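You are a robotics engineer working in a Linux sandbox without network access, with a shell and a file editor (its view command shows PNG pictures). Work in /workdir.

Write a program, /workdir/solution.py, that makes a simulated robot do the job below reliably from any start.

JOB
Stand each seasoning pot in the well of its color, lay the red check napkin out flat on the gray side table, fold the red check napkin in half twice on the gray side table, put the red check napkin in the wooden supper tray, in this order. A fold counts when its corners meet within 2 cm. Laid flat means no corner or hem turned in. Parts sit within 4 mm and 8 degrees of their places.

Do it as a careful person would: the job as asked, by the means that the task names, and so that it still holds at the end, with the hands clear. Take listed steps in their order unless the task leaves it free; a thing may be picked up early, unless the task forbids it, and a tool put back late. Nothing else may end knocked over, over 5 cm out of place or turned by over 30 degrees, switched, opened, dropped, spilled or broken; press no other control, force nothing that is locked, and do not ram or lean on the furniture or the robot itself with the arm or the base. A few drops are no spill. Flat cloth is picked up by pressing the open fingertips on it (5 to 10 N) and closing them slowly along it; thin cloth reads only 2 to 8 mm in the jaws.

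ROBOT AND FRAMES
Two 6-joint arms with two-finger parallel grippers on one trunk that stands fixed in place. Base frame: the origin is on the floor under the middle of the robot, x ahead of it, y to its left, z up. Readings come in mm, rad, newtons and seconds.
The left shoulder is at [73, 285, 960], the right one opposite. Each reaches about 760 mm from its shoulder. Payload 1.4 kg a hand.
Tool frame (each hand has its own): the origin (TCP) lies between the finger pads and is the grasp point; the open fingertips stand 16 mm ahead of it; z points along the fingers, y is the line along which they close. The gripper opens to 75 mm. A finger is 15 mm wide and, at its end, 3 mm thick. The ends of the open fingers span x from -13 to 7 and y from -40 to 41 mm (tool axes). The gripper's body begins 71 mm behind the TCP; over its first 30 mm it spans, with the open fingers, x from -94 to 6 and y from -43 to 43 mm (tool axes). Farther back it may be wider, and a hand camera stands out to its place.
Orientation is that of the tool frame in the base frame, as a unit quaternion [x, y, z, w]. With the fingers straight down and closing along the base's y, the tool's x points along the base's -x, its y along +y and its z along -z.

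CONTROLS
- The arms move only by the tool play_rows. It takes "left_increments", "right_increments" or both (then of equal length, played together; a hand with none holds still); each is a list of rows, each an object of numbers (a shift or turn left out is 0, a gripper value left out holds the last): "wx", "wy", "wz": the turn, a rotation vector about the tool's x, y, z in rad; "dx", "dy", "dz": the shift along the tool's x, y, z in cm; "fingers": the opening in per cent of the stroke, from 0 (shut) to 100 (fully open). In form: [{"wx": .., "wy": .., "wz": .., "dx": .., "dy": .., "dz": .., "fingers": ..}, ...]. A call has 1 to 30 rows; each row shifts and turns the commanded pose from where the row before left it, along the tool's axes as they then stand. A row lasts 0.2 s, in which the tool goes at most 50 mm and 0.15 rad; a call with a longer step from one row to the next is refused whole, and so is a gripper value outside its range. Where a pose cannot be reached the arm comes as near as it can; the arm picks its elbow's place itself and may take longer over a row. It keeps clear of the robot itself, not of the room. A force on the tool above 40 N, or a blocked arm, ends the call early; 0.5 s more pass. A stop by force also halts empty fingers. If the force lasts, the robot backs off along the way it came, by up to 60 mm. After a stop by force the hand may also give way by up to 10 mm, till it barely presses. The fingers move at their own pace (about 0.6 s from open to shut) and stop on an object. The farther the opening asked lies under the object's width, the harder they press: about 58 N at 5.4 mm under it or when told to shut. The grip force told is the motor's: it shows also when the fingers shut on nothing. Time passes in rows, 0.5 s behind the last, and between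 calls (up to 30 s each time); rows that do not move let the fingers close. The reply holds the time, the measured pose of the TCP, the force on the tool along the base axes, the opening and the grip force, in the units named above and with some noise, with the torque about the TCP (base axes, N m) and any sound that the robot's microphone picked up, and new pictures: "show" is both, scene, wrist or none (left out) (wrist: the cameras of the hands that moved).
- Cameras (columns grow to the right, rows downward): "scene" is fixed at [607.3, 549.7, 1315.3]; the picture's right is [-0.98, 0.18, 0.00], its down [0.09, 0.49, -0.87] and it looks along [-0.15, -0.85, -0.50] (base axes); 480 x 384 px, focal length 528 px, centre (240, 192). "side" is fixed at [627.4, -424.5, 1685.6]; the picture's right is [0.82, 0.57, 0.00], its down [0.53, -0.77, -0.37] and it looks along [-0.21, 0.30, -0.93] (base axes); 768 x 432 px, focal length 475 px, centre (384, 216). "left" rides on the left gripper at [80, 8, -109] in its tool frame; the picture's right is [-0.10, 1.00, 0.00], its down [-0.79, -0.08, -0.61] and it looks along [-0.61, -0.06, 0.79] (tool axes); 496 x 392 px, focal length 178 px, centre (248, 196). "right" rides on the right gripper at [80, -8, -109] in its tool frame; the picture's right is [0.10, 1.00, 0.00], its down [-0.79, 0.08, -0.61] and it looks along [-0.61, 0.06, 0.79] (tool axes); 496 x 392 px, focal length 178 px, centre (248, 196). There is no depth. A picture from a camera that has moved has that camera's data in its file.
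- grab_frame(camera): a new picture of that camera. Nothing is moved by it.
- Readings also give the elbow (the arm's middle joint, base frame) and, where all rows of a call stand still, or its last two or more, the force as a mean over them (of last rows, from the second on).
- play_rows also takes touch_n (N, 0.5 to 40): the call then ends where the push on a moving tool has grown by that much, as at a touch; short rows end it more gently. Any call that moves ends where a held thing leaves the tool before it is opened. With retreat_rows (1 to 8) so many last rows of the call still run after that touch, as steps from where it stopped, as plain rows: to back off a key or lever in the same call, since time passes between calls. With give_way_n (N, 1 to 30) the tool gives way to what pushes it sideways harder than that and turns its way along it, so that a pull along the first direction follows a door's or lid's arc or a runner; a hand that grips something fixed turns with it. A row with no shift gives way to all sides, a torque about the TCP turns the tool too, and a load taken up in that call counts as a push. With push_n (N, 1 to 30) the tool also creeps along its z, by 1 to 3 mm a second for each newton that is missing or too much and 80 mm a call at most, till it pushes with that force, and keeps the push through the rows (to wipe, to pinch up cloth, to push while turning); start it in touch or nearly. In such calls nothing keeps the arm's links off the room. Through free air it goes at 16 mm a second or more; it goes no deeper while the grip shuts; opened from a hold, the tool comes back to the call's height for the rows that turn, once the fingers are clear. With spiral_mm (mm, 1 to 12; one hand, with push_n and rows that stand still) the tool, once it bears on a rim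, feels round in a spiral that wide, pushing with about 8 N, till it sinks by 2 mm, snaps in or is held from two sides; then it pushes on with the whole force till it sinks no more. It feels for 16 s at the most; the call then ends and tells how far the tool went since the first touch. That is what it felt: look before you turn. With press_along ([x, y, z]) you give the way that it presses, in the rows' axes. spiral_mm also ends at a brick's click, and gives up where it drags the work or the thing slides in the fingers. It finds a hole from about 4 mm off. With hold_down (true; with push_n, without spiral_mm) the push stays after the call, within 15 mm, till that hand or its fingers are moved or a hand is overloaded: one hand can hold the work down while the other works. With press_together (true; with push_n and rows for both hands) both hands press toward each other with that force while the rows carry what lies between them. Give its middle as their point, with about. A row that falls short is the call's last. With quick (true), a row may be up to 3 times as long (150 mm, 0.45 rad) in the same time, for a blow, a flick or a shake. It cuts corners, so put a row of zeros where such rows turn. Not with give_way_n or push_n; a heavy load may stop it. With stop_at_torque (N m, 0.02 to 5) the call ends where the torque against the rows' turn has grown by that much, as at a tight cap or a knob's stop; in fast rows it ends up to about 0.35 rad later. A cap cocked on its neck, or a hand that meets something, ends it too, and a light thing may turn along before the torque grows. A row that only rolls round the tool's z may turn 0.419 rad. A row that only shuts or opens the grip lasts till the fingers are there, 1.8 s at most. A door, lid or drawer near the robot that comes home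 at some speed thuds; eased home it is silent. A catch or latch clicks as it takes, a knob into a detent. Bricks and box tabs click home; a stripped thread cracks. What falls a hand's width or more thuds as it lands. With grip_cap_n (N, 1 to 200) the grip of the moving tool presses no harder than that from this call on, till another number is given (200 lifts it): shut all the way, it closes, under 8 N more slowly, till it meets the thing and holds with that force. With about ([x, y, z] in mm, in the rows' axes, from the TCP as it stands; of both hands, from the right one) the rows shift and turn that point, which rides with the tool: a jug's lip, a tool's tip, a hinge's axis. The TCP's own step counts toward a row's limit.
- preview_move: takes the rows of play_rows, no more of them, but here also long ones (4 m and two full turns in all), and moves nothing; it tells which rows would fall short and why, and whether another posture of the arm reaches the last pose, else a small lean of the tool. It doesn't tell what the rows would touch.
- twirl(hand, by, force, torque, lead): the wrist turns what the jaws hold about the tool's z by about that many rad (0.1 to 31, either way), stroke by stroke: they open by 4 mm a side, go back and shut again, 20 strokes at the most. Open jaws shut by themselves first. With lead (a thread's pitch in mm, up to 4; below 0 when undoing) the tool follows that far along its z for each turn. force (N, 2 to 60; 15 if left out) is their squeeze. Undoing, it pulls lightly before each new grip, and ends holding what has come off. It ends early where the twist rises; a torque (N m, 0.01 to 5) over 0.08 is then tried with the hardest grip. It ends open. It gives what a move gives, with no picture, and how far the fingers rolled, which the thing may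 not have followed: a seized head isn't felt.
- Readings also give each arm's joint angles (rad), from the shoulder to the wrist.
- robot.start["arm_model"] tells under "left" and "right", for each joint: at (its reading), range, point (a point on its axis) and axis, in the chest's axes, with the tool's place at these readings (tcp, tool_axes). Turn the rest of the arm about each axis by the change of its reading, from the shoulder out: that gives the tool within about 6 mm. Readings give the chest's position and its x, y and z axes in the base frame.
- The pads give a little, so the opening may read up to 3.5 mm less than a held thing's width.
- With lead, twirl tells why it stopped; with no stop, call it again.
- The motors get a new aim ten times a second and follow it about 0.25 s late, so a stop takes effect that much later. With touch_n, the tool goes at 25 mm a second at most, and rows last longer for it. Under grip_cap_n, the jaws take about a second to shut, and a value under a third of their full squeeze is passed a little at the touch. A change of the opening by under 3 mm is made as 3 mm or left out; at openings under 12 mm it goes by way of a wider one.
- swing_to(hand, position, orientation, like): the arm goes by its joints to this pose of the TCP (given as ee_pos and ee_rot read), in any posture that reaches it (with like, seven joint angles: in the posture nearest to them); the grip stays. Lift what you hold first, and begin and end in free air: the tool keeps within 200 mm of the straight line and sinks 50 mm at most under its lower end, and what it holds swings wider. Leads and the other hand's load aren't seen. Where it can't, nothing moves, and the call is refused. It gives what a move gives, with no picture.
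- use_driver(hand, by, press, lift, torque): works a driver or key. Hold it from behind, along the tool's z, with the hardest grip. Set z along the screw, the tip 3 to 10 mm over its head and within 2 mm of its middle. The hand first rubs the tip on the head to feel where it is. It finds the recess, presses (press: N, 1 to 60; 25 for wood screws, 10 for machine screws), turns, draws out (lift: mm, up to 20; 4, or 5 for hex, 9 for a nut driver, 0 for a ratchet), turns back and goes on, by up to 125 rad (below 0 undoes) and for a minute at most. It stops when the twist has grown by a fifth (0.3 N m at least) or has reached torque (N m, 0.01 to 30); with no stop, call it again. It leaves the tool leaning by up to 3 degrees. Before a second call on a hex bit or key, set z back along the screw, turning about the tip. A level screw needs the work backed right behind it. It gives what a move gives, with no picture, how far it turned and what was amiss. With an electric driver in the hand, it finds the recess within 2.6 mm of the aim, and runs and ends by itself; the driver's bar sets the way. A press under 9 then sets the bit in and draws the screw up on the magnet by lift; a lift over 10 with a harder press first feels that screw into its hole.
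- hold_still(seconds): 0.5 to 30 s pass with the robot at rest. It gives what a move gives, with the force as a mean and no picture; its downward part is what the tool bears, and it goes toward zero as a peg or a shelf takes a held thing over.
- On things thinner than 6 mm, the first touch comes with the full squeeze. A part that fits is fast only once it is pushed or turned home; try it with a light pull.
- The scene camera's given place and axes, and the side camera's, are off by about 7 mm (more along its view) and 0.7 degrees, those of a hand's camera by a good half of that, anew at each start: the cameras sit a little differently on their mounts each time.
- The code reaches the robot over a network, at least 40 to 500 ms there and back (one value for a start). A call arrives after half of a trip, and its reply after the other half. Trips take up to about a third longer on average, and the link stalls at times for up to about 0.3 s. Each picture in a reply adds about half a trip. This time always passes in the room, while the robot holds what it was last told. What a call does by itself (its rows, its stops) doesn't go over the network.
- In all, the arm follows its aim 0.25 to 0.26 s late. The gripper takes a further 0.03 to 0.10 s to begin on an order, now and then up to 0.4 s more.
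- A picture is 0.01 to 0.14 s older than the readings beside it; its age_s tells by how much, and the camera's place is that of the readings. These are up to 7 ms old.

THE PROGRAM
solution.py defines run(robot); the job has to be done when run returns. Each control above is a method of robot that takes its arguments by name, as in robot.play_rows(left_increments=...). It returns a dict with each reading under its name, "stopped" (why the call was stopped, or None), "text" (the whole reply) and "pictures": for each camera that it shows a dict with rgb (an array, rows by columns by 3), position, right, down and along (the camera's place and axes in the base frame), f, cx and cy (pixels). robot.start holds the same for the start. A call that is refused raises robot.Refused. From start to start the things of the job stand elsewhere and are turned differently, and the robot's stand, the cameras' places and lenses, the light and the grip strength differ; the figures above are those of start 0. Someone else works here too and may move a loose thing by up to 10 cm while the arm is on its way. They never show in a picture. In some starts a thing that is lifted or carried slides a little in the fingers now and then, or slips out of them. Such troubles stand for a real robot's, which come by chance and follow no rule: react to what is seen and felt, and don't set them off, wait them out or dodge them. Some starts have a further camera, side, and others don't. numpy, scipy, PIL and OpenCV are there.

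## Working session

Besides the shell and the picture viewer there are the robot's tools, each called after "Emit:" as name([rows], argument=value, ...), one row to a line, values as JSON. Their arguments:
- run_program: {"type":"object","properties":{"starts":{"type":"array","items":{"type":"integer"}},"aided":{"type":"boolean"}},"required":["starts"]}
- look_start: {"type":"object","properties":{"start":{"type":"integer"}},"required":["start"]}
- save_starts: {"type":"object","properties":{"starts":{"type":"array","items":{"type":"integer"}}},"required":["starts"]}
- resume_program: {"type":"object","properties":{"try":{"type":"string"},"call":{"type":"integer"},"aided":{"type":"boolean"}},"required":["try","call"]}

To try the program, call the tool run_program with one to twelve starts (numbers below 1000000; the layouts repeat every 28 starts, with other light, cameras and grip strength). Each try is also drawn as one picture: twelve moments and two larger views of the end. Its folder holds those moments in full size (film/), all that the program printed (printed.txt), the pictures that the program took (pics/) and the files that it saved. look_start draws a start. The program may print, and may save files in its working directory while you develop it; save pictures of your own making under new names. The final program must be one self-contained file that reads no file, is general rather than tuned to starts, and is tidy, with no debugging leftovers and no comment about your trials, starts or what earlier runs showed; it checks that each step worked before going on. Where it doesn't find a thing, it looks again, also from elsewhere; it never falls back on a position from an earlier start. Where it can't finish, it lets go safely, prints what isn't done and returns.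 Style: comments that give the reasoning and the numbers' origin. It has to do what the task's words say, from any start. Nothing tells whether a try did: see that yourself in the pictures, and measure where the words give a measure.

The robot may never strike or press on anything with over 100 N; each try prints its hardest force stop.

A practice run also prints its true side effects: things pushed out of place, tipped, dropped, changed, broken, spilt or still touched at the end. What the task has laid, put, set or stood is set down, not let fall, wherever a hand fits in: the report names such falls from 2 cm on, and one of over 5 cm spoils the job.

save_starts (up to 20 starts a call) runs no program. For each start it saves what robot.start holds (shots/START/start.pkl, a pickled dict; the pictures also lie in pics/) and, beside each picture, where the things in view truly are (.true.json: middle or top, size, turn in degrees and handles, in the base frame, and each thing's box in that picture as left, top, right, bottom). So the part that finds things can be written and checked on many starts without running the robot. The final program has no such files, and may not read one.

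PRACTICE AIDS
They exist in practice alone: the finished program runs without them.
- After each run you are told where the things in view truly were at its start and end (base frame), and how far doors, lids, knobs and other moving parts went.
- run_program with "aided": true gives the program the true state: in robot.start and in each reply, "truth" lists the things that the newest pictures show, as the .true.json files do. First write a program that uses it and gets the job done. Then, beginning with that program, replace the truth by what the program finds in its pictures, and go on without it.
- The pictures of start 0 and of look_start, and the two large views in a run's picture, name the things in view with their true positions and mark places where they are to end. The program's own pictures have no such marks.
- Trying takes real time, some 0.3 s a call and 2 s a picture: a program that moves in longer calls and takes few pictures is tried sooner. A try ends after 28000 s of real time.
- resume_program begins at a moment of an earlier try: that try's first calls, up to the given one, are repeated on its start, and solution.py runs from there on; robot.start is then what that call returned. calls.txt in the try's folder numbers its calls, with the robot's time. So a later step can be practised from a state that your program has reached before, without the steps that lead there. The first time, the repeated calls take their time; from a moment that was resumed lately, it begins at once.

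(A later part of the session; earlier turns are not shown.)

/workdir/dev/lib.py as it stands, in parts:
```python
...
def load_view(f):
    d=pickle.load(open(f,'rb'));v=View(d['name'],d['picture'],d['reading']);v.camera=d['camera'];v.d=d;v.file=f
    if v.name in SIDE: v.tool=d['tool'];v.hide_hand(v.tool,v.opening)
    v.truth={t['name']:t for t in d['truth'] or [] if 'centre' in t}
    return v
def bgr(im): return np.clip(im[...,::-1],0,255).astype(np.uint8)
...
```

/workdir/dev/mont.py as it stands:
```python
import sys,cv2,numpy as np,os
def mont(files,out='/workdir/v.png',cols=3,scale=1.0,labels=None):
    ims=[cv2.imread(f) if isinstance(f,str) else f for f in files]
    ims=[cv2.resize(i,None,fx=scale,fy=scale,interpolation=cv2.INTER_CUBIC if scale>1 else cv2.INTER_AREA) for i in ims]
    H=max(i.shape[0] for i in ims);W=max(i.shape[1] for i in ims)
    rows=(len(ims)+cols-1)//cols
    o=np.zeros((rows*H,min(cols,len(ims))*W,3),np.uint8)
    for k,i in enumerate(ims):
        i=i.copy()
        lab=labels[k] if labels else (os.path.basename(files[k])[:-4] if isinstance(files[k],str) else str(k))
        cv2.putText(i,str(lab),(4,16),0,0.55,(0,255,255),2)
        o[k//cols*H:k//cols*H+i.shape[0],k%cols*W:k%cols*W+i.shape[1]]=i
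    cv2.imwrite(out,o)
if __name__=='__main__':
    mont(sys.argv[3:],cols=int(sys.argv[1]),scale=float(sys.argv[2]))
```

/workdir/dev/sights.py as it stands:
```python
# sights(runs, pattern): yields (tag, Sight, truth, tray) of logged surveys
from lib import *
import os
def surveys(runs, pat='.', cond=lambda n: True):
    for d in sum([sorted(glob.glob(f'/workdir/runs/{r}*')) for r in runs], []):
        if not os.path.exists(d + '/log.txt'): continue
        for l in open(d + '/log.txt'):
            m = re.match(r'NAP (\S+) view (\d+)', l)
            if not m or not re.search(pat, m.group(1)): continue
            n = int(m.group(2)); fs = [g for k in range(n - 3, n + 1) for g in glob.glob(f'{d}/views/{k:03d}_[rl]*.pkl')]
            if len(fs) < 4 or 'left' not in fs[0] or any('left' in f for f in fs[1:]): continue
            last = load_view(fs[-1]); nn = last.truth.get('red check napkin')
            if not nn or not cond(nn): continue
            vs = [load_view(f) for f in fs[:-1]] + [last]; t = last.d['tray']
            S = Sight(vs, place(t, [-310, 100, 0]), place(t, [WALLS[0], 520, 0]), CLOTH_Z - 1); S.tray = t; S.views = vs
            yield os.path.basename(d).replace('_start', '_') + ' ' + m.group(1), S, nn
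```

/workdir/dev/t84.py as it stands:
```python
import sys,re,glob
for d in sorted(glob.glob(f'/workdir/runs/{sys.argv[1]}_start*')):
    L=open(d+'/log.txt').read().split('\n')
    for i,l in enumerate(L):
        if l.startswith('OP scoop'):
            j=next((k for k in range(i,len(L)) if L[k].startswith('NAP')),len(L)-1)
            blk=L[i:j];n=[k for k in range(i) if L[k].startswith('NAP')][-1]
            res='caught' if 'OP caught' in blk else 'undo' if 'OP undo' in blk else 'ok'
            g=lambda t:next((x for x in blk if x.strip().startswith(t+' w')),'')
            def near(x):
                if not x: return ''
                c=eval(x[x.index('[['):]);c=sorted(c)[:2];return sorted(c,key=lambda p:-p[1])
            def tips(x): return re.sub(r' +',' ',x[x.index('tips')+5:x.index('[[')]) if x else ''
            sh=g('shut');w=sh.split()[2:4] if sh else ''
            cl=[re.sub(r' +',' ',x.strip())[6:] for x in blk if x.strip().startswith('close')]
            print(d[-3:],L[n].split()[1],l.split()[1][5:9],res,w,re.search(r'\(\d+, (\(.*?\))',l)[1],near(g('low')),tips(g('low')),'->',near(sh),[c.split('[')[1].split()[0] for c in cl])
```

```bash
cd /workdir; python3 dev/t88.py 125; echo; python3 dev/t89.py 125
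```

```text
164 op12 scoopFo F1 L/R (out,left,zup,zlo) [[3, -8, 3, 1], [-13, -7, 1, 1]] len 291 291
164 op13 turn F1 L/R (out,left,zup,zlo) [[3, -8, 3, 1], [-14, -6, 1, 1]] len 287 288
164 op14 slide F1 L/R (out,left,zup,zlo) [[6, -4, -2, -14], [-13, -4, 1, 1]] len 293 292
166 op12 scoopFo F1 L/R (out,left,zup,zlo) [[3, -16, 8, 3], [-5, 0, 1, 1]] len 275 291
166 op13 turn F1 L/R (out,left,zup,zlo) [[1, -15, 7, 3], [-4, 0, 1, 1]] len 277 291
166 op14 slide F1 L/R (out,left,zup,zlo) [[0, -10, 5, -7], [-4, 0, 1, 1]] len 277 287
166 op15 scoopFo    F2 bottom..top [[0, 0, 1], [1, -4, 1], [-13, -3, 2], [-10, -4, 8]] max 14 xy 14 mean 7
166 op16 spin    F2 bottom..top [[0, 0, 1], [4, -1, 1], [-5, -10, 2], [-4, -10, 8]] max 13 xy 12 mean 7
166 op17 spin    F2 bottom..top [[0, 0, 1], [4, 1, 1], [2, -11, 2], [2, -11, 8]] max 14 xy 12 mean 7
166 op18 tray    F2 bottom..top [[0, 0, 1], [4, 2, 1], [2, -10, 2], [2, -10, 8]] max 14 xy 12 mean 7
166 op19 tray    F2 bottom..top [[0, 0, 28], [5, -3, 33], [9, -11, 32], [-5, -55, 17]] max 56 xy 55 mean 39
166 bay tray    F2 bottom..top [[0, 0, 28], [5, -3, 33], [9, -11, 32], [-5, -55, 17]] max 56 xy 55 mean 39
167 op7 scoopFo F1 L/R (out,left,zup,zlo) [[12, -14, 1, 1], [-13, -2, 14, 2]] len 278 289
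167 op14 scoopFo F1 L/R (out,left,zup,zlo) [[19, -16, 1, 1], [-10, -3, 15, 3]] len 277 288
167 op15 turn F1 L/R (out,left,zup,zlo) [[18, -15, 1, 1], [-9, -2, 17, 1]] len 275 286
167 op16 slide F1 L/R (out,left,zup,zlo) [[19, -5, -17, -25], [-7, 0, 15, 1]] len 277 280
167 op17 slide F1 L/R (out,left,zup,zlo) [[20, -12, 1, 1], [-6, 0, 14, 1]] len 278 289
167 op18 slide F1 L/R (out,left,zup,zlo) [[20, -3, -22, -30], [-6, 0, 15, 1]] len 275 278
167 op19 slide F1 L/R (out,left,zup,zlo) [[19, -11, 1, 1], [-6, 0, 14, 1]] len 281 291
167 op20 slide F1 L/R (out,left,zup,zlo) [[22, -6, -16, -25], [-6, 0, 15, 1]] len 278 283
167 op21 slide F1 L/R (out,left,zup,zlo) [[20, -13, 1, 1], [-7, 0, 14, 1]] len 281 293
167 op22 slide F1 L/R (out,left,zup,zlo) [[22, -6, -17, -27], [-6, 0, 15, 1]] len 276 282
167 op23 slide F1 L/R (out,left,zup,zlo) [[21, -14, 1, 1], [-7, 0, 13, 1]] len 276 288
167 op24 slide F1 L/R (out,left,zup,zlo) [[21, -7, -15, -25], [-5, 1, 14, 1]] len 278 285
169 op8 scoopFo F1 L/R (out,left,zup,zlo) [[1, -4, 2, 2], [-4, -6, 6, 1]] len 291 288
169 op9 turn F1 L/R (out,left,zup,zlo) [[0, -3, 2, 2], [-4, -6, 4, 1]] len 286 282
169 op10 slide F1 L/R (out,left,zup,zlo) [[1, 0, -1, -9], [-4, -6, 3, 2]] len 294 286
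169 op11 undo F1 L/R (out,left,zup,zlo) [[0, -60, 7, 5], [-4, -6, 4, 1]] len 231 284
169 op12 slide F1 L/R (out,left,zup,zlo) [[0, -44, 7, -25], [-4, -6, 3, 2]] len 237 275
169 op13 slide F1 L/R (out,left,zup,zlo) [[0, -60, 7, 3], [-4, -6, 4, 1]] len 234 287
169 op14 slide F1 L/R (out,left,zup,zlo) [[1, -49, 6, -19], [-3, -7, 3, 2]] len 237 280
170 op13 scoopFo F1 L/R (out,left,zup,zlo) [[3, -2, 6, 5], [-8, 3, 2, 1]] len 276 283
170 op14 turn F1 L/R (out,left,zup,zlo) [[3, -2, 6, 5], [-9, 0, 1, 1]] len 286 287
170 op15 slide F1 L/R (out,left,zup,zlo) [[3, -1, 0, -2], [-10, 0, 1, 1]] len 289 289
170 op16 scoopFo    F2 bottom..top [[0, 0, 2], [1, -9, 1], [-6, -4, 4], [-9, -4, 6]] max 12 xy 11 mean 6
170 op17 spin    F2 bottom..top [[0, 0, 2], [8, 4, 2], [5, -4, 3], [7, -7, 5]] max 11 xy 11 mean 6
170 op18 tray    F2 bottom..top [[0, 0, 7], [7, -2, 8], [7, -6, 14], [5, -19, 13]] max 20 xy 19 mean 12
170 bay tray    F2 bottom..top [[0, 0, 7], [7, -2, 8], [7, -6, 14], [5, -19, 13]] max 20 xy 19 mean 12
172 op5 scoopFo F1 L/R (out,left,zup,zlo) [[0, -3, 13, 2], [-8, 0, 16, 1]] len 280 285
172 op6 turn F1 L/R (out,left,zup,zlo) [[-2, -2, 11, 1], [-6, 2, 15, 1]] len 275 280
172 op7 slide F1 L/R (out,left,zup,zlo) [[0, 8, 2, -12], [-7, 1, 13, 1]] len 288 281
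172 op8 scoopFo    F2 bottom..top [[0, 0, 1], [0, -5, 9], [-9, 1, 5], [-18, 2, 15]] max 22 xy 19 mean 13
172 op17 scoopFo F1 L/R (out,left,zup,zlo) [[16, 2, 15, 1], [-4, 4, 14, 2]] len 283 284
172 op18 turn F1 L/R (out,left,zup,zlo) [[16, 0, 15, 1], [-5, 4, 13, 2]] len 275 278
172 op19 slide F1 L/R (out,left,zup,zlo) [[17, 9, 10, -10], [-4, 5, 14, 2]] len 286 281
172 op20 scoopFo    F2 bottom..top [[0, 0, 1], [-1, -4, 6], [0, -4, 8], [-11, -12, 17]] max 22 xy 16 mean 13
172 op21 spin    F2 bottom..top [[0, 0, 1], [3, -3, 6], [3, -2, 7], [5, -15, 16]] max 21 xy 15 mean 13
172 op22 spin    F2 bottom..top [[0, 0, 1], [4, 3, 6], [3, 2, 7], [16, 0, 17]] max 22 xy 16 mean 13
172 op23 tray    F2 bottom..top [[0, 0, 8], [3, -3, 12], [3, -5, 12], [10, -24, 21]] max 29 xy 26 mean 18
172 bay tray    F2 bottom..top [[0, 0, 8], [3, -3, 12], [3, -5, 12], [10, -24, 21]] max 29 xy 26 mean 18
173 op11 scoopFo F1 L/R (out,left,zup,zlo) [[0, 0, 10, 5], [-7, 2, 3, 3]] len 286 288
173 op12 turn F1 L/R (out,left,zup,zlo) [[-1, 0, 10, 6], [-5, 3, 2, 2]] len 287 291
173 op13 slide F1 L/R (out,left,zup,zlo) [[0, -1, 12, 4], [-6, 3, 3, 3]] len 290 295
173 op14 scoopFo    F2 bottom..top [[0, 0, 3], [1, -10, 1], [-19, -4, 4], [-18, -6, 10]] max 21 xy 20 mean 11
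173 op15 spin    F2 bottom..top [[0, 0, 3], [11, 5, 1], [11, -22, 3], [9, -18, 8]] max 27 xy 27 mean 14
173 op16 tray    F2 bottom..top [[0, 0, 23], [10, 2, 25], [4, -19, 11], [10, -17, 14]] max 25 xy 21 mean 13
173 bay tray    F2 bottom..top [[0, 0, 23], [10, 2, 25], [4, -19, 11], [10, -17, 14]] max 25 xy 21 mean 13
175 op7 scoopFo F1 L/R (out,left,zup,zlo) [[-9, -10, 2, 1], [-11, 0, 6, 8]] len 282 292
175 op8 turn F1 L/R (out,left,zup,zlo) [[-10, -10, 2, 1], [-11, 0, 6, 8]] len 284 295
175 op9 slide F1 L/R (out,left,zup,zlo) [[-7, -8, -5, -10], [-12, -1, 6, 9]] len 286 294
175 op10 scoopFo    F2 bottom..top [[0, 0, 8], [3, -11, 7], [43, -39, 7], [39, -33, 16]] max 58 xy 58 mean 29
175 op19 scoopFo F1 L/R (out,left,zup,zlo) [[11, -8, 1, 1], [-14, 2, 16, 2]] len 277 287
175 op20 turn F1 L/R (out,left,zup,zlo) [[11, -9, 2, 1], [-13, 1, 16, 1]] len 278 288
175 op21 slide F1 L/R (out,left,zup,zlo) [[13, -6, -2, -10], [-13, 3, 16, 1]] len 281 289
175 op22 undo F1 L/R (out,left,zup,zlo) [[17, -14, 1, 1], [-13, 1, 15, 1]] len 277 291
175 op23 slide F1 L/R (out,left,zup,zlo) [[16, -6, -1, -12], [-14, 1, 16, 1]] len 283 289
175 op24 scoopFo    F2 bottom..top [[0, 0, 1], [1, -15, 15], [0, -11, 15], [5, -24, 19]] max 30 xy 24 mean 17

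164 F1 L bite [21,-16] z -1 | far est-true [2,-23] lower moved [4,0] | tip-lower [-32,-20] | upper-tip [41,14] gap [4,-8,2]
164 F1 R bite [14,24] z 12 | far est-true [-1,20] lower moved [3,2] | tip-lower [-39,16] | upper-tip [28,-23] gap [-13,-8,0]
166 F1 L bite [20,-10] z -3 | far est-true [2,-19] lower moved [1,1] | tip-lower [-31,-25] | upper-tip [33,9] gap [3,-16,5]
166 F1 R bite [23,25] z 1 | far est-true [-1,21] lower moved [0,-1] | tip-lower [-35,24] | upper-tip [29,-24] gap [-5,0,0]
166 F2   bite [[25,-15],[15,-16]] | far est-true [[0,-23],[1,-27]] lower moved [[-1,0],[-1,0]] | tip-lower [[-43,-19],[-42,-23]] | upper-tip [[31,19],[28,20]] dx R-L 18
167 F1 L bite [21,-19] z -10 | far est-true [5,-23] lower moved [1,2] | tip-lower [-27,-27] | upper-tip [41,14] gap [13,-14,0]
167 F1 R bite [13,26] z -17 | far est-true [0,24] lower moved [12,5] | tip-lower [-34,22] | upper-tip [32,-20] gap [-13,-3,12]
167 F1 L bite [19,-14] z -7 | far est-true [4,-22] lower moved [1,1] | tip-lower [-28,-24] | upper-tip [49,9] gap [20,-15,0]
167 F1 R bite [15,30] z -14 | far est-true [-2,25] lower moved [12,3] | tip-lower [-34,21] | upper-tip [36,-22] gap [-10,-4,12]
169 F1 L bite [20,-18] z -3 | far est-true [0,-19] lower moved [1,2] | tip-lower [-32,-17] | upper-tip [36,15] gap [2,-4,0]
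169 F1 R bite [19,27] z -5 | far est-true [1,19] lower moved [5,-1] | tip-lower [-32,15] | upper-tip [32,-23] gap [-4,-7,5]
170 F1 L bite [21,-16] z -5 | far est-true [2,-18] lower moved [4,2] | tip-lower [-31,-15] | upper-tip [39,13] gap [3,-3,1]
170 F1 R bite [5,7] z 17 | far est-true [-2,21] lower moved [2,1] | tip-lower [-32,14] | upper-tip [26,-9] gap [-8,4,1]
170 F2   bite [[21,-14],[20,-18]] | far est-true [[4,-27],[4,-17]] lower moved [[1,0],[2,1]] | tip-lower [[-38,-24],[-38,-14]] | upper-tip [[30,20],[34,20]] dx R-L 4
172 F1 L bite [21,-17] z -7 | far est-true [-3,-12] lower moved [-3,6] | tip-lower [-33,-18] | upper-tip [35,14] gap [0,-4,11]
172 F1 R bite [15,22] z -3 | far est-true [1,20] lower moved [1,-2] | tip-lower [-32,17] | upper-tip [25,-17] gap [-8,1,15]
172 F2   bite [[24,-18],[16,-18]] | far est-true [[4,-26],[6,-18]] lower moved [[0,1],[2,4]] | tip-lower [[-35,-22],[-33,-15]] | upper-tip [[26,24],[17,25]] dx R-L 0
172 F1 L bite [25,-10] z -3 | far est-true [2,-13] lower moved [-4,-1] | tip-lower [-26,-7] | upper-tip [43,10] gap [16,3,14]
172 F1 R bite [20,23] z -4 | far est-true [2,25] lower moved [1,-1] | tip-lower [-30,20] | upper-tip [27,-17] gap [-5,4,12]
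172 F2   bite [[26,-14],[14,2]] | far est-true [[0,-25],[5,-20]] lower moved [[1,-1],[5,0]] | tip-lower [[-39,-19],[-34,-14]] | upper-tip [[40,15],[29,7]] dx R-L 3
173 F1 L bite [20,-13] z -1 | far est-true [-1,-15] lower moved [8,1] | tip-lower [-41,-11] | upper-tip [41,11] gap [-1,0,5]
173 F1 R bite [11,21] z 4 | far est-true [-2,29] lower moved [-3,0] | tip-lower [-31,21] | upper-tip [24,-19] gap [-7,3,0]
173 F2   bite [[23,-13],[21,-13]] | far est-true [[-2,-22],[0,-15]] lower moved [[7,-3],[10,-6]] | tip-lower [[-51,-17],[-52,-6]] | upper-tip [[33,11],[32,13]] dx R-L 6
175 F1 L bite [16,-16] z 6 | far est-true [-6,-22] lower moved [1,0] | tip-lower [-40,-23] | upper-tip [30,13] gap [-10,-10,1]
175 F1 R bite [17,24] z 2 | far est-true [-2,23] lower moved [3,-1] | tip-lower [-36,22] | upper-tip [26,-24] gap [-12,0,-2]
175 F2   bite [[23,-16],[21,-23]] | far est-true [[14,-63],[10,-52]] lower moved [[1,1],[0,1]] | tip-lower [[-28,-62],[-32,-50]] | upper-tip [[72,22],[68,28]] dx R-L 12
175 F1 L bite [18,-19] z 1 | far est-true [-3,-22] lower moved [5,1] | tip-lower [-41,-18] | upper-tip [53,9] gap [11,-9,0]
175 F1 R bite [6,20] z -13 | far est-true [-3,21] lower moved [-3,-1] | tip-lower [-34,14] | upper-tip [20,-12] gap [-14,3,14]
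175 F2   bite [[25,-4],[21,-21]] | far est-true [[4,-30],[5,-15]] lower moved [[7,-2],[9,-2]] | tip-lower [[-45,-24],[-44,-8]] | upper-tip [[50,0],[45,13]] dx R-L 13
```

```bash
cd /workdir; python3 dev/t84.py 125
```

```text
164 op6 Hem ok ['2.1', '1.8'] (-36, 0) [[-278, 412, 0], [-273, 174, -5]] [-244.3 423.8 -5.3] [-244.3 201.1 -5.1]  -> [[-267, 418, 27], [-264, 178, 24]] ['-1.5', '-2.5']
164 op9 Open ok ['1.8', '1.8'] (-36, 0) [[-277, 457, 4], [-268, 164, -9]] [-249.8 440.9 -4.7] [-248.2 188.9 -5.6]  -> [[-270, 452, 25], [-265, 168, 22]] ['-3.', '-4.']
164 op11 Fold ok ['1.8', '1.8'] (-36, 0) [[-276, 453, -1], [-271, 167, 12]] [-244.1 438.2 -5.9] [-245.8 190.7 -5.9]  -> [[-264, 451, 24], [-263, 170, 26]] ['-3.2', '-4.']
164 op14 Fold ok ['2.1', '2.1'] (-36, 0) [[-281, 404, -2], [-278, 396, -22]] [-246. 388.8 -5. ] [-243.9 286.7 -5.4]  -> [[-265, 395, 31], [-268, 391, 34]] ['-0.4', '-3.5']
165 op7 Open ok ['1.8', '1.8'] (-36, 0) [[-271, 456, -6], [-265, 167, -20]] [-239.7 436.4 -5.3] [-244.5 190. -4.8]  -> [[-260, 451, 26], [-272, 177, 28]] ['1.5', '2.']
165 op9 Open ok ['1.5', '1.8'] (-36, 0) [[-247, 433, 27], [-273, 168, -2]] [-239. 433. -5.8] [-241.1 194.4 -5.3]  -> [[-229, 425, 1], [-261, 175, 29]] ['2.', '2.']
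166 op9 Hem ok ['2.0', '1.7'] (-28, 0) [[-270, 473, -9], [-263, 181, 0]] [-238.6 451.8 -9.6] [-234.7 208.2 -10.7]  -> [[-261, 468, 29], [-257, 189, 27]] ['3.5', '1.3']
166 op11 Fold ok ['1.7', '1.7'] (-25, 0) [[-266, 442, -3], [-274, 172, 1]] [-232.9 432.3 -9.1] [-236.8 195.5 -8.8]  -> [[-254, 431, 26], [-261, 175, 27]] ['4.5', '2.5']
166 op14 Fold ok ['2.4', '2.4'] (-25, 0) [[-267, 370, 5], [-277, 369, -7]] [-240.5 356.2 -8.4] [-235.6 250.8 -9.5]  -> [[-255, 370, 23], [-259, 368, 28]] ['5.', '2.5']
167 op4 Open ok ['1.6', '1.8'] (-28, 0) [[-273, 450, 0], [-269, 158, -8]] [-240.4 434.8 -10.9] [-242.1 186. -9.6]  -> [[-263, 445, 26], [-262, 162, 22]] ['-0.5', '-5.3']
167 op6 Fold ok ['1.8', '1.8'] (-28, 0) [[-278, 452, -10], [-271, 165, -17]] [-239.9 434.4 -8.8] [-246.2 190.4 -8.6]  -> [[-269, 444, 34], [-273, 170, 20]] ['-1.6', '-5.']
167 op11 Open ok ['1.6', '1.6'] (-28, 0) [[-275, 453, -3], [-275, 161, -9]] [-240.2 435.6 -8.2] [-246.6 190. -8.7]  -> [[-263, 449, 27], [-268, 165, 27]] ['-0.2', '-4.5']
167 op13 Fold ok ['1.8', '1.8'] (-28, 0) [[-277, 446, -7], [-273, 163, -14]] [-242.4 432.4 -8.3] [-243.6 190.7 -9.1]  -> [[-268, 436, 33], [-277, 170, 18]] ['-0.5', '-4.5']
168 op9 Hem ok ['1.8', '1.5'] (-36, 0) [[-272, 422, 5], [-271, 191, -4]] [-237.4 413.9 -5.9] [-244.2 214.6 -5.5]  -> [[-260, 419, 27], [-260, 192, 24]] ['4.5', '-0.5']
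168 op12 Open ok ['1.5', '2.0'] (-36, 0) [[-264, 438, -4], [-234, 188, 15]] [-237.2 423.6 -4.8] [-241.4 177.6 -5.5]  -> [[-257, 427, 28], [-226, 190, 1]] ['3.2', '0.5']
168 op14 Open ok ['2.2', '1.5'] (-36, 0) [[-272, 450, 3], [-271, 161, -3]] [-243.2 438.3 -4.9] [-244.9 188.3 -6.4]  -> [[-260, 440, 18], [-263, 166, 25]] ['3.', '-0.7']
168 op16 Open ok ['1.5', '1.8'] (-36, 0) [[-268, 453, -7], [-230, 206, 11]] [-239.7 437.5 -6. ] [-243.3 217.9 -4.6]  -> [[-262, 445, 28], [-226, 206, 1]] ['2.5', '-0.7']
169 op3 Open ok ['1.7', '1.7'] (-28, 0) [[-273, 456, -3], [-273, 164, -5]] [-238.6 439.6 -9.6] [-240.9 189.8 -10.7]  -> [[-263, 447, 32], [-261, 169, 29]] ['1.7', '-1.3']
169 op5 Open ok ['1.7', '2.1'] (-28, 0) [[-266, 454, -4], [-250, 182, 21]] [-236.6 438.9 -9.9] [-238.8 187.4 -10.4]  -> [[-255, 449, 25], [-254, 182, 24]] ['2.', '-1.']
169 op7 Fold ok ['1.7', '1.7'] (-28, 0) [[-273, 460, -3], [-272, 164, -5]] [-240.2 442.3 -10. ] [-240.2 189.9 -9.3]  -> [[-264, 451, 30], [-260, 170, 31]] ['2.', '-0.7']
169 op10 Fold undo ['1.7', '1.9'] (-28, 0) [[-275, 411, -1], [-274, 410, -9]] [-238.6 393.3 -8. ] [-241.9 291.1 -9.8]  -> [[-228, 411, 25], [-259, 409, 25]] ['4.5', '-0.7']
169 op14 Fold undo ['0.0', '1.7'] (-25, 0) [[-270, 400, -21], [-223, 400, 6]] [-245.6 386.4 -7.6] [-244.4 286.3 -6.7]  -> [[-225, 395, 4], [-270, 389, -24]] ['3.7', '-0.5']
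170 op3 Hem ok ['1.8', '2.1'] (-25, 0) [[-271, 431, -2], [-272, 232, 2]] [-238.3 413.4 -8.3] [-243.7 209.3 -8.7]  -> [[-258, 429, 27], [-255, 236, 26]] ['3.5', '-0.7']
170 op6 Open ok ['1.8', '1.8'] (-28, 0) [[-268, 457, -8], [-270, 164, -4]] [-239.5 437.9 -10.5] [-242.9 189.2 -9.8]  -> [[-263, 449, 27], [-260, 168, 27]] ['3.4', '-0.5']
170 op8 Open ok ['1.8', '1.8'] (-28, 0) [[-272, 453, -4], [-246, 191, 15]] [-236.6 433.9 -9.7] [-240.8 189.2 -9.9]  -> [[-260, 451, 26], [-246, 190, 7]] ['3.7', '-0.5']
170 op10 Open ok ['1.8', '1.8'] (-28, 0) [[-268, 454, -8], [-268, 166, -9]] [-236.9 436.2 -9.7] [-243.2 191.7 -9.1]  -> [[-261, 448, 28], [-261, 169, 25]] ['4.3', '-0.5']
170 op12 Fold ok ['1.8', '1.8'] (-28, 0) [[-271, 454, -5], [-259, 185, 17]] [-235.9 437.2 -10.3] [-241.5 190.7 -9.5]  -> [[-258, 452, 28], [-247, 183, 31]] ['3.5', '-0.5']
170 op15 Fold ok ['2.4', '2.1'] (-28, 0) [[-268, 408, 0], [-269, 404, -2]] [-235. 390.6 -10.4] [-238.2 288.7 -9.6]  -> [[-253, 406, 26], [-254, 403, 26]] ['4.5', '0.5']
171 op7 Fold ok ['1.8', '1.6'] (-25, 0) [[-272, 458, -7], [-271, 167, -7]] [-241.4 441.6 -9.8] [-242.9 193.6 -9.1]  -> [[-263, 446, 27], [-262, 171, 30]] ['0.5', '-2.']
172 op4 Fold ok ['1.6', '1.6'] (-36, 0) [[-270, 451, -7], [-267, 168, -3]] [-239. 434.5 -5.5] [-241.3 189.4 -5.5]  -> [[-261, 446, 27], [-267, 174, 17]] ['3.3', '0.7']
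172 op7 Fold ok ['2.4', '2.0'] (-36, 0) [[-265, 407, -12], [-274, 406, 2]] [-240. 390.2 -4.8] [-238. 285.8 -6.1]  -> [[-261, 406, 24], [-260, 405, 25]] ['5.3', '3.2']
172 op14 Open ok ['1.6', '1.6'] (-36, 0) [[-265, 441, 16], [-269, 162, 0]] [-242.4 435.8 -5. ] [-238.4 186.4 -5.6]  -> [[-254, 434, 13], [-260, 168, 28]] ['3.', '0.5']
172 op16 Fold ok ['1.8', '1.6'] (-36, 0) [[-278, 446, -3], [-272, 164, -4]] [-242.2 437. -6.2] [-242.2 185.9 -5.2]  -> [[-268, 444, 29], [-266, 168, 21]] ['3.2', '-0.3']
172 op19 Fold ok ['2.2', '2.2'] (-36, 0) [[-278, 405, 10], [-267, 389, -10]] [-241.5 391.7 -6.1] [-239.6 288.6 -4.8]  -> [[-267, 397, 29], [-265, 389, 25]] ['4.', '3.']
173 op8 Open ok ['1.8', '1.8'] (-28, 0) [[-270, 443, 3], [-270, 165, -5]] [-235.1 429.7 -10.2] [-238.3 191.1 -9.8]  -> [[-257, 435, 32], [-259, 162, 25]] ['3.5', '-1.7']
173 op10 Fold ok ['1.5', '2.0'] (-28, 0) [[-270, 449, -1], [-266, 167, 4]] [-236.5 435.3 -8.2] [-240.1 188.7 -8.4]  -> [[-256, 445, 25], [-260, 174, 28]] ['3.5', '-1.5']
173 op13 Fold ok ['2.2', '1.8'] (-28, 0) [[-270, 401, 4], [-268, 401, 12]] [-235.3 389.3 -10. ] [-234.4 287.7 -10.5]  -> [[-255, 400, 28], [-253, 399, 28]] ['3.7', '0.5']
174 op5 Open undo ['0.0', '1.8'] (-5, 20) [[-269, 458, -11], [-265, 163, -2]] [-232.6 440.1 1.1] [-233.4 186.8 0.3]  -> [[-271, 457, -13], [-235, 176, 1]] ['1.4', '0.5']
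174 op7 Fold undo ['0.0', '2.5'] (-5, 20) [[-269, 457, -10], [-263, 164, 5]] [-231.8 439.2 0.9] [-233.1 183.6 0.1]  -> [[-270, 443, -24], [-232, 170, 16]] ['1.5', '0.5']
174 op9 Open undo ['0.0', '1.6'] (-5, 20) [[-270, 457, -8], [-254, 168, 14]] [-232.1 440.1 1.1] [-229.5 188.1 1. ]  -> [[-271, 457, -10], [-230, 175, 14]] ['1.5', '1.']
174 op11 Open undo ['0.0', '2.3'] (-5, 20) [[-267, 457, -5], [-259, 165, 17]] [-227.8 440.5 1.2] [-232.5 186.6 1.5]  -> [[-272, 449, -10], [-233, 171, 19]] ['0.6', '0.5']
174 op13 Open undo ['0.0', '2.3'] (-5, 20) [[-269, 458, -9], [-266, 168, 12]] [-232.1 439.9 1. ] [-230.5 188.1 0.9]  -> [[-273, 451, -10], [-226, 172, 21]] ['0.8', '0.5']
174 op15 Open undo ['0.0', '2.3'] (-5, 20) [[-269, 457, -10], [-268, 167, 14]] [-232.4 439.7 0.8] [-235.9 188.9 0.8]  -> [[-274, 450, -11], [-240, 170, 21]] ['1.', '0.3']
174 op17 Fold undo ['0.0', '2.3'] (-5, 20) [[-269, 456, -10], [-270, 166, 9]] [-232.8 439. 0.7] [-231.7 188.4 0.6]  -> [[-271, 453, -11], [-233, 180, 36]] ['1.5', '0.6']
174 op27 Fold undo ['0.0', '2.3'] (-5, 20) [[-270, 455, -12], [-272, 164, 1]] [-233.9 438.1 0.7] [-235.5 187.7 0.6]  -> [[-272, 451, -13], [-234, 173, 31]] ['1.', '0.5']
175 op4 Open ok ['1.5', '1.8'] (-28, 0) [[-270, 457, -7], [-265, 170, -15]] [-234.5 437.6 -9.5] [-238. 191.5 -9.6]  -> [[-259, 450, 31], [-267, 179, 34]] ['5.', '2.5']
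175 op6 Fold ok ['1.5', '1.5'] (-28, 0) [[-265, 450, 6], [-267, 172, 2]] [-234.4 433.4 -10.1] [-238.5 193.8 -10.2]  -> [[-253, 448, 24], [-258, 173, 26]] ['5.5', '2.']
175 op9 Fold ok ['2.7', '2.1'] (-28, 0) [[-270, 414, -23], [-272, 407, -6]] [-235.6 392.1 -10.1] [-238.5 290.7 -10.1]  -> [[-252, 413, 19], [-261, 403, 38]] ['6.3', '1.8']
175 op14 Open ok ['1.8', '1.8'] (-25, 0) [[-266, 453, 2], [-260, 175, -12]] [-235.7 435.5 -10. ] [-243.1 190.1 -10. ]  -> [[-254, 446, 25], [-265, 182, 13]] ['4.3', '2.']
175 op16 Open ok ['1.8', '1.5'] (-28, 0) [[-251, 439, 28], [-270, 170, 2]] [-234.3 435.1 -9.6] [-237. 191. -10.4]  -> [[-232, 426, 1], [-260, 172, 25]] ['5.5', '1.7']
175 op18 Fold ok ['1.8', '1.5'] (-28, 0) [[-264, 458, 1], [-257, 172, -13]] [-233.6 439.5 -9.8] [-238.9 191.3 -10.8]  -> [[-252, 453, 26], [-262, 178, 17]] ['5.3', '2.']
175 op21 Fold undo ['1.8', '2.4'] (-28, 0) [[-268, 409, -2], [-273, 395, -10]] [-235.5 394.9 -10.6] [-241.1 292.4 -10.5]  -> [[-258, 408, 33], [-261, 388, 37]] ['5.4', '1.7']
175 op23 Fold ok ['2.1', '2.4'] (-28, 0) [[-271, 406, -1], [-275, 389, -13]] [-237.6 386.6 -10.3] [-233.6 283.5 -10.6]  -> [[-258, 401, 31], [-262, 383, 37]] ['5.5', '1.8']
```

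```bash
cd /workdir; for s in 166 170 172 173; do echo == $s; grep -n -A12 "OP tray" runs/125_start$s/log.txt | cut -c1-260; done; cat dev/t92.py dev/t85.py
```

```text
== 166
201:OP tray -102.71394620467203 264.28330641653486 -88.23140378386043 (11, [(2, 12), (2, 17), (45, 37), (20, 32), (0, 32), (0, 32), (0, 32), (0, 37), (-7, 27), (-7, 27)])
202-   pressed right [-103.1  263.9] (2, 12) [-0.9 -0.9 -2.6] tilts [-0.] [0.18, 0.06, 0.0]
203-   w 0.0
204-   pinched w 75.1 0.0 tips [-321.8  800.1  240.6] [-103.8  278.5    1.2] [[-172, 393, 1], [-177, 391, 1], [-175, 381, 8], [-175, 381, 2]]
205-   in w 75.1 0.0 tips [-321.8  800.1  240.6] [-103.8  278.5    1.2] [[-172, 393, 1], [-177, 391, 1], [-175, 381, 8], [-175, 381, 2]]
206-   align [-0.5  0.5] 0.03
207-   align [-1.5  0.5] 0.01
208-NAP op18 view 130 [[-176, 402, 741], [-180, 400, 741], [-178, 390, 748], [-178, 390, 742]] 0.26 755.0 sides [12, 4, 12, 6] t 1516.8 real 2394 call 0
209-STATE square 14.035668847618199 [81] folds 2 area 0.24 steps 4 -88
210:OP tray -101.54629481821964 275.10545208220327 -88.39470683843233 (11, [(2, 12), (2, 17), (45, 37), (20, 32), (0, 32), (0, 32), (0, 32), (0, 37), (-7, 27), (-7, 27)])
211-   pressed right [-101.9  274.8] (2, 12) [-0.1  1.6 -2.1] tilts [ 0.7  0.3  0.3 -0.5] [0.21, 0.05, 0.02]
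212-   w 1.7
213-   pinched w 75.1 1.7 tips [-325.   800.7  242.9] [-100.8  289.1    1.7] [[-173, 400, 1], [-177, 398, 1], [-173, 385, 7], [-174, 388, 2]]
214-   in w 75.1 1.7 tips [-325.   800.7  242.9] [ 29.8 -42.2   9. ] [[1, 136, 31], [-4, 138, 26], [-9, 83, 18], [5, 127, 30]]
215-NAP op19 view 134 [[-3, 135, 773], [-8, 138, 768], [-13, 83, 757], [1, 127, 772]] 0.28 782.0 sides [9, 8, 56, 49] t 1571.2 real 2503 call 0
216-NAP bay view 136 [[-3, 135, 773], [-8, 138, 768], [-13, 83, 757], [1, 127, 772]] 0.28 782.0 sides [9, 8, 56, 49] t 1581.9 real 2513 call 0
217-   plans [5]
218-   pressed right [39.9 82.8] (-75, 20) [-0.8 -0.  -1.8] tilts [0.1] [0.12, -0.2, 0.03]
219-   pinched [ 0.4  0.2 -0.4] w 1.7 t 1596.4
== 170
202:OP tray -61.45430220821158 247.6284016758182 -66.09835051471028 (7, [(24, 12), (24, 17), (45, 37), (20, 32), (0, 28), (0, 28), (0, 28), (0, 32), (-5, 19), (-5, 19)])
203-   pressed right [-61.7 248.1] (24, 12) [-0.5  0.5 -0.8] tilts [-0.3 -0.3  0.3  0.1] [0.13, 0.06, -0.03]
204-   w 2.1
205-   pinched w 74.9 2.1 tips [-326.3  699.8  241.5] [-66.9 262.9   2.7] [[-170, 339, 5], [-166, 332, 6], [-175, 343, 2], [-168, 347, 2]]
206-   in w 74.9 2.1 tips [-326.3  699.7  241.5] [ 24.5 -39.5   9. ] [[-41, 96, 14], [-43, 83, 13], [-49, 103, 7], [-41, 101, 8]]
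207-NAP op18 view 144 [[-45, 98, 754], [-47, 85, 753], [-52, 104, 747], [-45, 102, 748]] 0.25 769.0 sides [7, 13, 21, 7] t 1349.1 real 1982 call 0
208-NAP bay view 146 [[-45, 98, 754], [-47, 85, 753], [-52, 104, 747], [-45, 102, 748]] 0.25 769.0 sides [7, 13, 21, 7] t 1358.2 real 1990 call 0
209-   plans [0]
210-   pressed right [18.8 48.3] (0, 20) [ 0.8 -0.  -2.6] tilts [-0.] [0.2, 0.07, 0.07]
211-   pinched [-0.9  1.   0.9] w 2.4 t 1368.7
212-   align [-3.  5.] 0.08
213-   align [-3.  4.] 0.06
214-NAP op19 view 150 [[-191, 363, 741], [-195, 367, 756], [-126, 151, 749], [-123, 158, 747]] 0.36 789.0 sides [216, 16, 227, 8] t 1396.1 real 2061 call 0
== 172
248:OP tray -32.24193589505371 263.96812059999115 -48.43783047009536 (14, [(42, 20), (42, 30), (36, 35), (11, 35), (0, 43), (0, 37), (0, 37), (-7, 28), (-7, 27), (-7, 27)])
249-   pressed right [-35.1 265.2] (42, 20) [1.4 0.9 1.4] tilts [-0.2] [0.09, 0.1, 0.04]
250-   w 2.2
251-   pinched w 74.8 2.2 tips [-373.2  701.1  245.1] [-40.3 279.2   5.8] [[-172, 314, 6], [-155, 307, 15], [-175, 312, 1], [-172, 315, 5]]
252-   in w 74.8 2.2 tips [-373.2  701.1  245.1] [ 24.  -42.8  11. ] [[-47, 97, 13], [-39, 78, 21], [-50, 103, 8], [-47, 99, 12]]
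253-NAP op23 view 167 [[-50, 99, 752], [-43, 80, 761], [-53, 104, 748], [-50, 101, 752]] 0.25 769.0 sides [2, 22, 29, 6] t 1648.5 real 2601 call 0
254-NAP bay view 169 [[-50, 99, 752], [-43, 80, 761], [-53, 104, 748], [-50, 101, 752]] 0.25 769.0 sides [2, 22, 29, 6] t 1657.5 real 2609 call 0
255-   plans [2]
256-   pressed right [24.5 41.1] (-45, 28) [ 1.7 -0.7 -0. ] tilts [ 0.4  0.4 -0.1] [0.15, -0.12, 0.02]
257-   pinched [ 1.5 -0.7  0.9] w 1.8 t 1679.2
== 173
193:OP tray -63.35634755741664 252.44708473711216 -69.1992610484835 (6, [(21, 12), (21, 17), (45, 37), (20, 32), (0, 28), (0, 28), (0, 28), (0, 32), (-3, 12), (-3, 12)])
194-   pressed right [-64.9 252.1] (21, 12) [ 0.2 -0.4 -1.4] tilts [0.1] [0.09, 0.14, 0.02]
195-   w 6.8
196-   pinched w 75.0 6.8 tips [-321.8  696.5  246.3] [-68.6 264.4   2.1] [[-177, 350, 3], [-167, 355, 1], [-166, 329, 4], [-165, 335, 9]]
197-   in w 75.0 2.2 tips [-321.9  696.5  246.3] [ 24.8 -35.5  11.1] [[-36, 103, 24], [-26, 105, 25], [-32, 84, 11], [-25, 84, 15]]
198-NAP op16 view 126 [[-39, 103, 763], [-29, 105, 765], [-35, 84, 751], [-29, 86, 754]] 0.26 767.0 sides [22, 10, 26, 7] t 1351.2 real 2230 call 0
199-NAP bay view 128 [[-39, 103, 763], [-29, 105, 765], [-35, 84, 751], [-29, 86, 754]] 0.26 767.0 sides [22, 10, 26, 7] t 1360.6 real 2238 call 0
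200-   plans [3]
201-   pressed right [35.4 80.2] (-90, 12) [ 0.   0.7 -1.5] tilts [-0.2] [0.06, 0.16, 0.01]
202-   pinched [-0.3  1.3  1.1] w 3.0 t 1372.5
from sights import *
ims=[]
for w in sys.argv[2:]:
  r,op=w.split(':')
  for tag,S,nn in list(surveys([r],op+'$'))[:1]:
    c=np.array(nn['own_corners'],float)+[3,-2,0]
    m=S.points.mean(0);h=float(sys.argv[1]);res=h/225
    X,Y=np.meshgrid(np.arange(m[0]+h,m[0]-h,-res)[:450],np.arange(m[1]+h,m[1]-h,-res)[:450],indexing='ij')
    im=bgr(S.read(S.rgb,np.stack([X,Y],-1))*1.25).copy()
    px=lambda p:(int((m[1]+h-p[1])/res),int((m[0]+h-p[0])/res))
    for p,_ in S.patches[0].nodes.values(): cv2.circle(im,px(p),1,(255,0,0),-1)
    for i,p in enumerate(c): cv2.circle(im,px(p),2,(0,255,0),-1);cv2.putText(im,'%d'%(p[2]-740),(px(p)[0]+3,px(p)[1]),0,.4,(0,160,0))
    cv2.putText(im,tag,(3,12),0,.45,(0,255,255));ims.append(im)
while len(ims)%3: ims.append(0*ims[0])
cv2.imwrite('/workdir/v.png',np.vstack([np.hstack(ims[i:i+3]) for i in range(0,len(ims),3)]))
# t85.py run start:op ... : orthophoto of these states (right hand views only) with true corners
from lib import *
import re
ims=[];lab=[];res=1/float(sys.argv[2])
for a in sys.argv[3:]:
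    run,s,op=([sys.argv[1]]+a.split(':'))[-3:];d=f'/workdir/runs/{run}_start{s}'
    l=[l for l in open(d+'/log.txt') if l.startswith(f'NAP op{op} ')][0];n=int(l.split()[3])
    vs=[load_view(g) for k in range(n-2,n+1) for g in glob.glob(f'{d}/views/{k:03d}_r*.pkl')]
    t=vs[0].d['tray']
    X,Y=np.meshgrid(np.arange(t[0]+130,t[0]-295,-res),np.arange(t[1]+510,t[1]+120,-res),indexing='ij');Q=np.stack([X,Y,0*X+742],-1)
    w=np.array([(sample(v.free,v.project(Q))>.99)*(unit(v.camera[0]-Q)[...,2]+.01)/np.linalg.norm(v.camera[0]-Q,axis=2) for v in vs])
    I=np.array([sample(v.image,v.project(Q)) for v in vs]);im=np.take_along_axis(I,w.argmax(0)[None,...,None],0)[0]
    im=bgr(im*200/np.percentile(im[...,0],97)).copy()
    nn=vs[-1].truth.get('red check napkin')
    for i,c in enumerate(nn['own_corners'] if nn else []):
        u,v=int((t[1]+510-c[1])/res),int((t[0]+130-c[0]-3)/res);cv2.circle(im,(u,v),2,(0,255,0),-1);cv2.putText(im,f'{i}:{c[2]-740:.0f}',(u+3,v),0,.4,(0,255,0))
    ims.append(im);lab.append(a)
mont(ims,cols=int(1700/ims[0].shape[1]),labels=lab)
```

```bash
cd /workdir; cat dev/lib.py | head -60; cat dev/sights.py; cd dev; cat > t100.py <<'E'
from lib import *
import sys
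ims=[];lab=[]
for a in sys.argv[1:]:
    run,s,n=a.split(':')
    g=glob.glob(f'/workdir/runs/{run}_start{s}/views/{int(n):03d}_*.pkl')[0]
    v=load_view(g);ims.append(bgr(v.image*200/np.percentile(v.image[...,0],97)));lab.append(a)
mont(ims,cols=4,labels=lab)
E
python3 t100.py 125:166:135 125:166:136 125:170:145 125:170:146 125:172:168 125:172:169 125:173:127 125:173:128
```

```text
import glob,pickle,sys,json
sys.path.insert(0,'/workdir/dev')
for _f in sorted(glob.glob('/workdir/src/[0-8]*.py')): exec(compile(open(_f).read(),_f,'exec'))
np.set_printoptions(precision=2,suppress=True,linewidth=170)
from mont import mont
def truth_of(i):
    th={}
    for f in glob.glob(f'/workdir/shots/{i}/pics/*.true.json'):
        for t in json.load(open(f))['things']: th[t['name']+('_top' if 'top' in t else '')]=t
    return th
def load_view(f):
    d=pickle.load(open(f,'rb'));v=View(d['name'],d['picture'],d['reading']);v.camera=d['camera'];v.d=d;v.file=f
    if v.name in SIDE: v.tool=d['tool'];v.hide_hand(v.tool,v.opening)
    v.truth={t['name']:t for t in d['truth'] or [] if 'centre' in t}
    return v
def bgr(im): return np.clip(im[...,::-1],0,255).astype(np.uint8)
def ortho(v,x0,x1,y0,y1,res=1.,z=742):
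    X,Y=np.meshgrid(np.arange(x1,x0,-res),np.arange(y1,y0,-res),indexing='ij')
    im=bgr(sample(v.image,v.project(np.stack([X,Y,0*X+z],-1)))*1.3).copy()
    for x in range(int(x0)//50*50+50,int(x1),50):
        for y in range(int(y0)//50*50+50,int(y1),50): cv2.circle(im,(int((y1-y)/res),int((x1-x)/res)),1,(255,255,0),-1)
        cv2.putText(im,str(x),(0,int((x1-x)/res)),0,.35,(255,255,0))
    for y in range(int(y0)//50*50+50,int(y1),50): cv2.putText(im,str(y),(int((y1-y)/res)-10,im.shape[0]-3),0,.35,(255,255,0))
    n=v.truth.get('red check napkin')
    if n:
        for i,c in enumerate(n['own_corners']):
            c=v.on_plane(v.project(np.array(c,float)),z);cv2.putText(im,str(i),(int((y1-c[1])/res)+3,int((x1-c[0])/res)),0,.4,(0,255,0));cv2.circle(im,(int((y1-c[1])/res),int((x1-c[0])/res)),2,(0,255,0),-1)
    return im
class FakeRobot:
    def __init__(s, fixed):
        s.start={'pictures':{n:None for n in fixed},'t':1}
        for h in SIDE:
            p,R=np.array([215.,320*SIDE[h],1000]),aim(0,5)
            s.start.update({h+'_ee_pos':p,h+'_ee_rot':Rotation.from_matrix(R).as_quat(),h+'_joint angles':np.insert(inverse(h,p,R),2,0),h+'_gripper_width':75.})
def fake_rig(start,tray=None):
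    state,cov,fixed=pickle.load(open(f'/workdir/cache/{start}.pkl','rb'))
    rig=Rig(FakeRobot(fixed));rig.cal.state,rig.cal.cov=state,cov
    if tray is not None: rig.cal.state[:3]=tray
    rig.room=rig.cal.tray.copy();rig.pots={c:well_top(rig,c) for c in COLOURS};return rig
def LOG(*a): pass
class KinRobot(FakeRobot):
    """kinematic stand-in, to catch slips of the pen; pictures: a flat image warped from a Sight"""
    Refused=RuntimeError
    def __init__(s,fixed,S=None):
        super().__init__(fixed);s.r=dict(s.start,stopped=None,text='',t=0);s.S=S;s.n=0
        for h in SIDE: s.r[h+'_ft_force']=[0,0,0];s.r[h+'_moment']=[0,0,0]
    def play_rows(s,**k):
        s.r=dict(s.r);s.n+=1
        for h in SIDE:
            rows=k.get(h+'_increments')
            if not rows: continue
            assert 1<=len(rows)<=30
            p,R=read_pose(s.r,h)
            for row in rows:
                d=np.array([10*row.get(a,0) for a in ('dx','dy','dz')]);w=[row.get(a,0) for a in ('wx','wy','wz')]
                assert np.linalg.norm(d)<=(150 if k.get("quick") else 50) and np.linalg.norm(w)<=.15,row
                json.dumps(row)
                p=p+R@d;R=R@rot(w)
                if 'fingers' in row: assert 0<=row['fingers']<=100;s.r[h+'_gripper_width']=max(row['fingers']*.75,1.5)
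            q=inverse(h,p,R)
# sights(runs, pattern): yields (tag, Sight, truth, tray) of logged surveys
from lib import *
import os
def surveys(runs, pat='.', cond=lambda n: True):
    for d in sum([sorted(glob.glob(f'/workdir/runs/{r}*')) for r in runs], []):
        if not os.path.exists(d + '/log.txt'): continue
        for l in open(d + '/log.txt'):
            m = re.match(r'NAP (\S+) view (\d+)', l)
            if not m or not re.search(pat, m.group(1)): continue
            n = int(m.group(2)); fs = [g for k in range(n - 3, n + 1) for g in glob.glob(f'{d}/views/{k:03d}_[rl]*.pkl')]
            if len(fs) < 4 or 'left' not in fs[0] or any('left' in f for f in fs[1:]): continue
            last = load_view(fs[-1]); nn = last.truth.get('red check napkin')
            if not nn or not cond(nn): continue
            vs = [load_view(f) for f in fs[:-1]] + [last]; t = last.d['tray']
            S = Sight(vs, place(t, [-310, 100, 0]), place(t, [WALLS[0], 520, 0]), CLOTH_Z - 1); S.tray = t; S.views = vs
            yield os.path.basename(d).replace('_start', '_') + ' ' + m.group(1), S, nn
```

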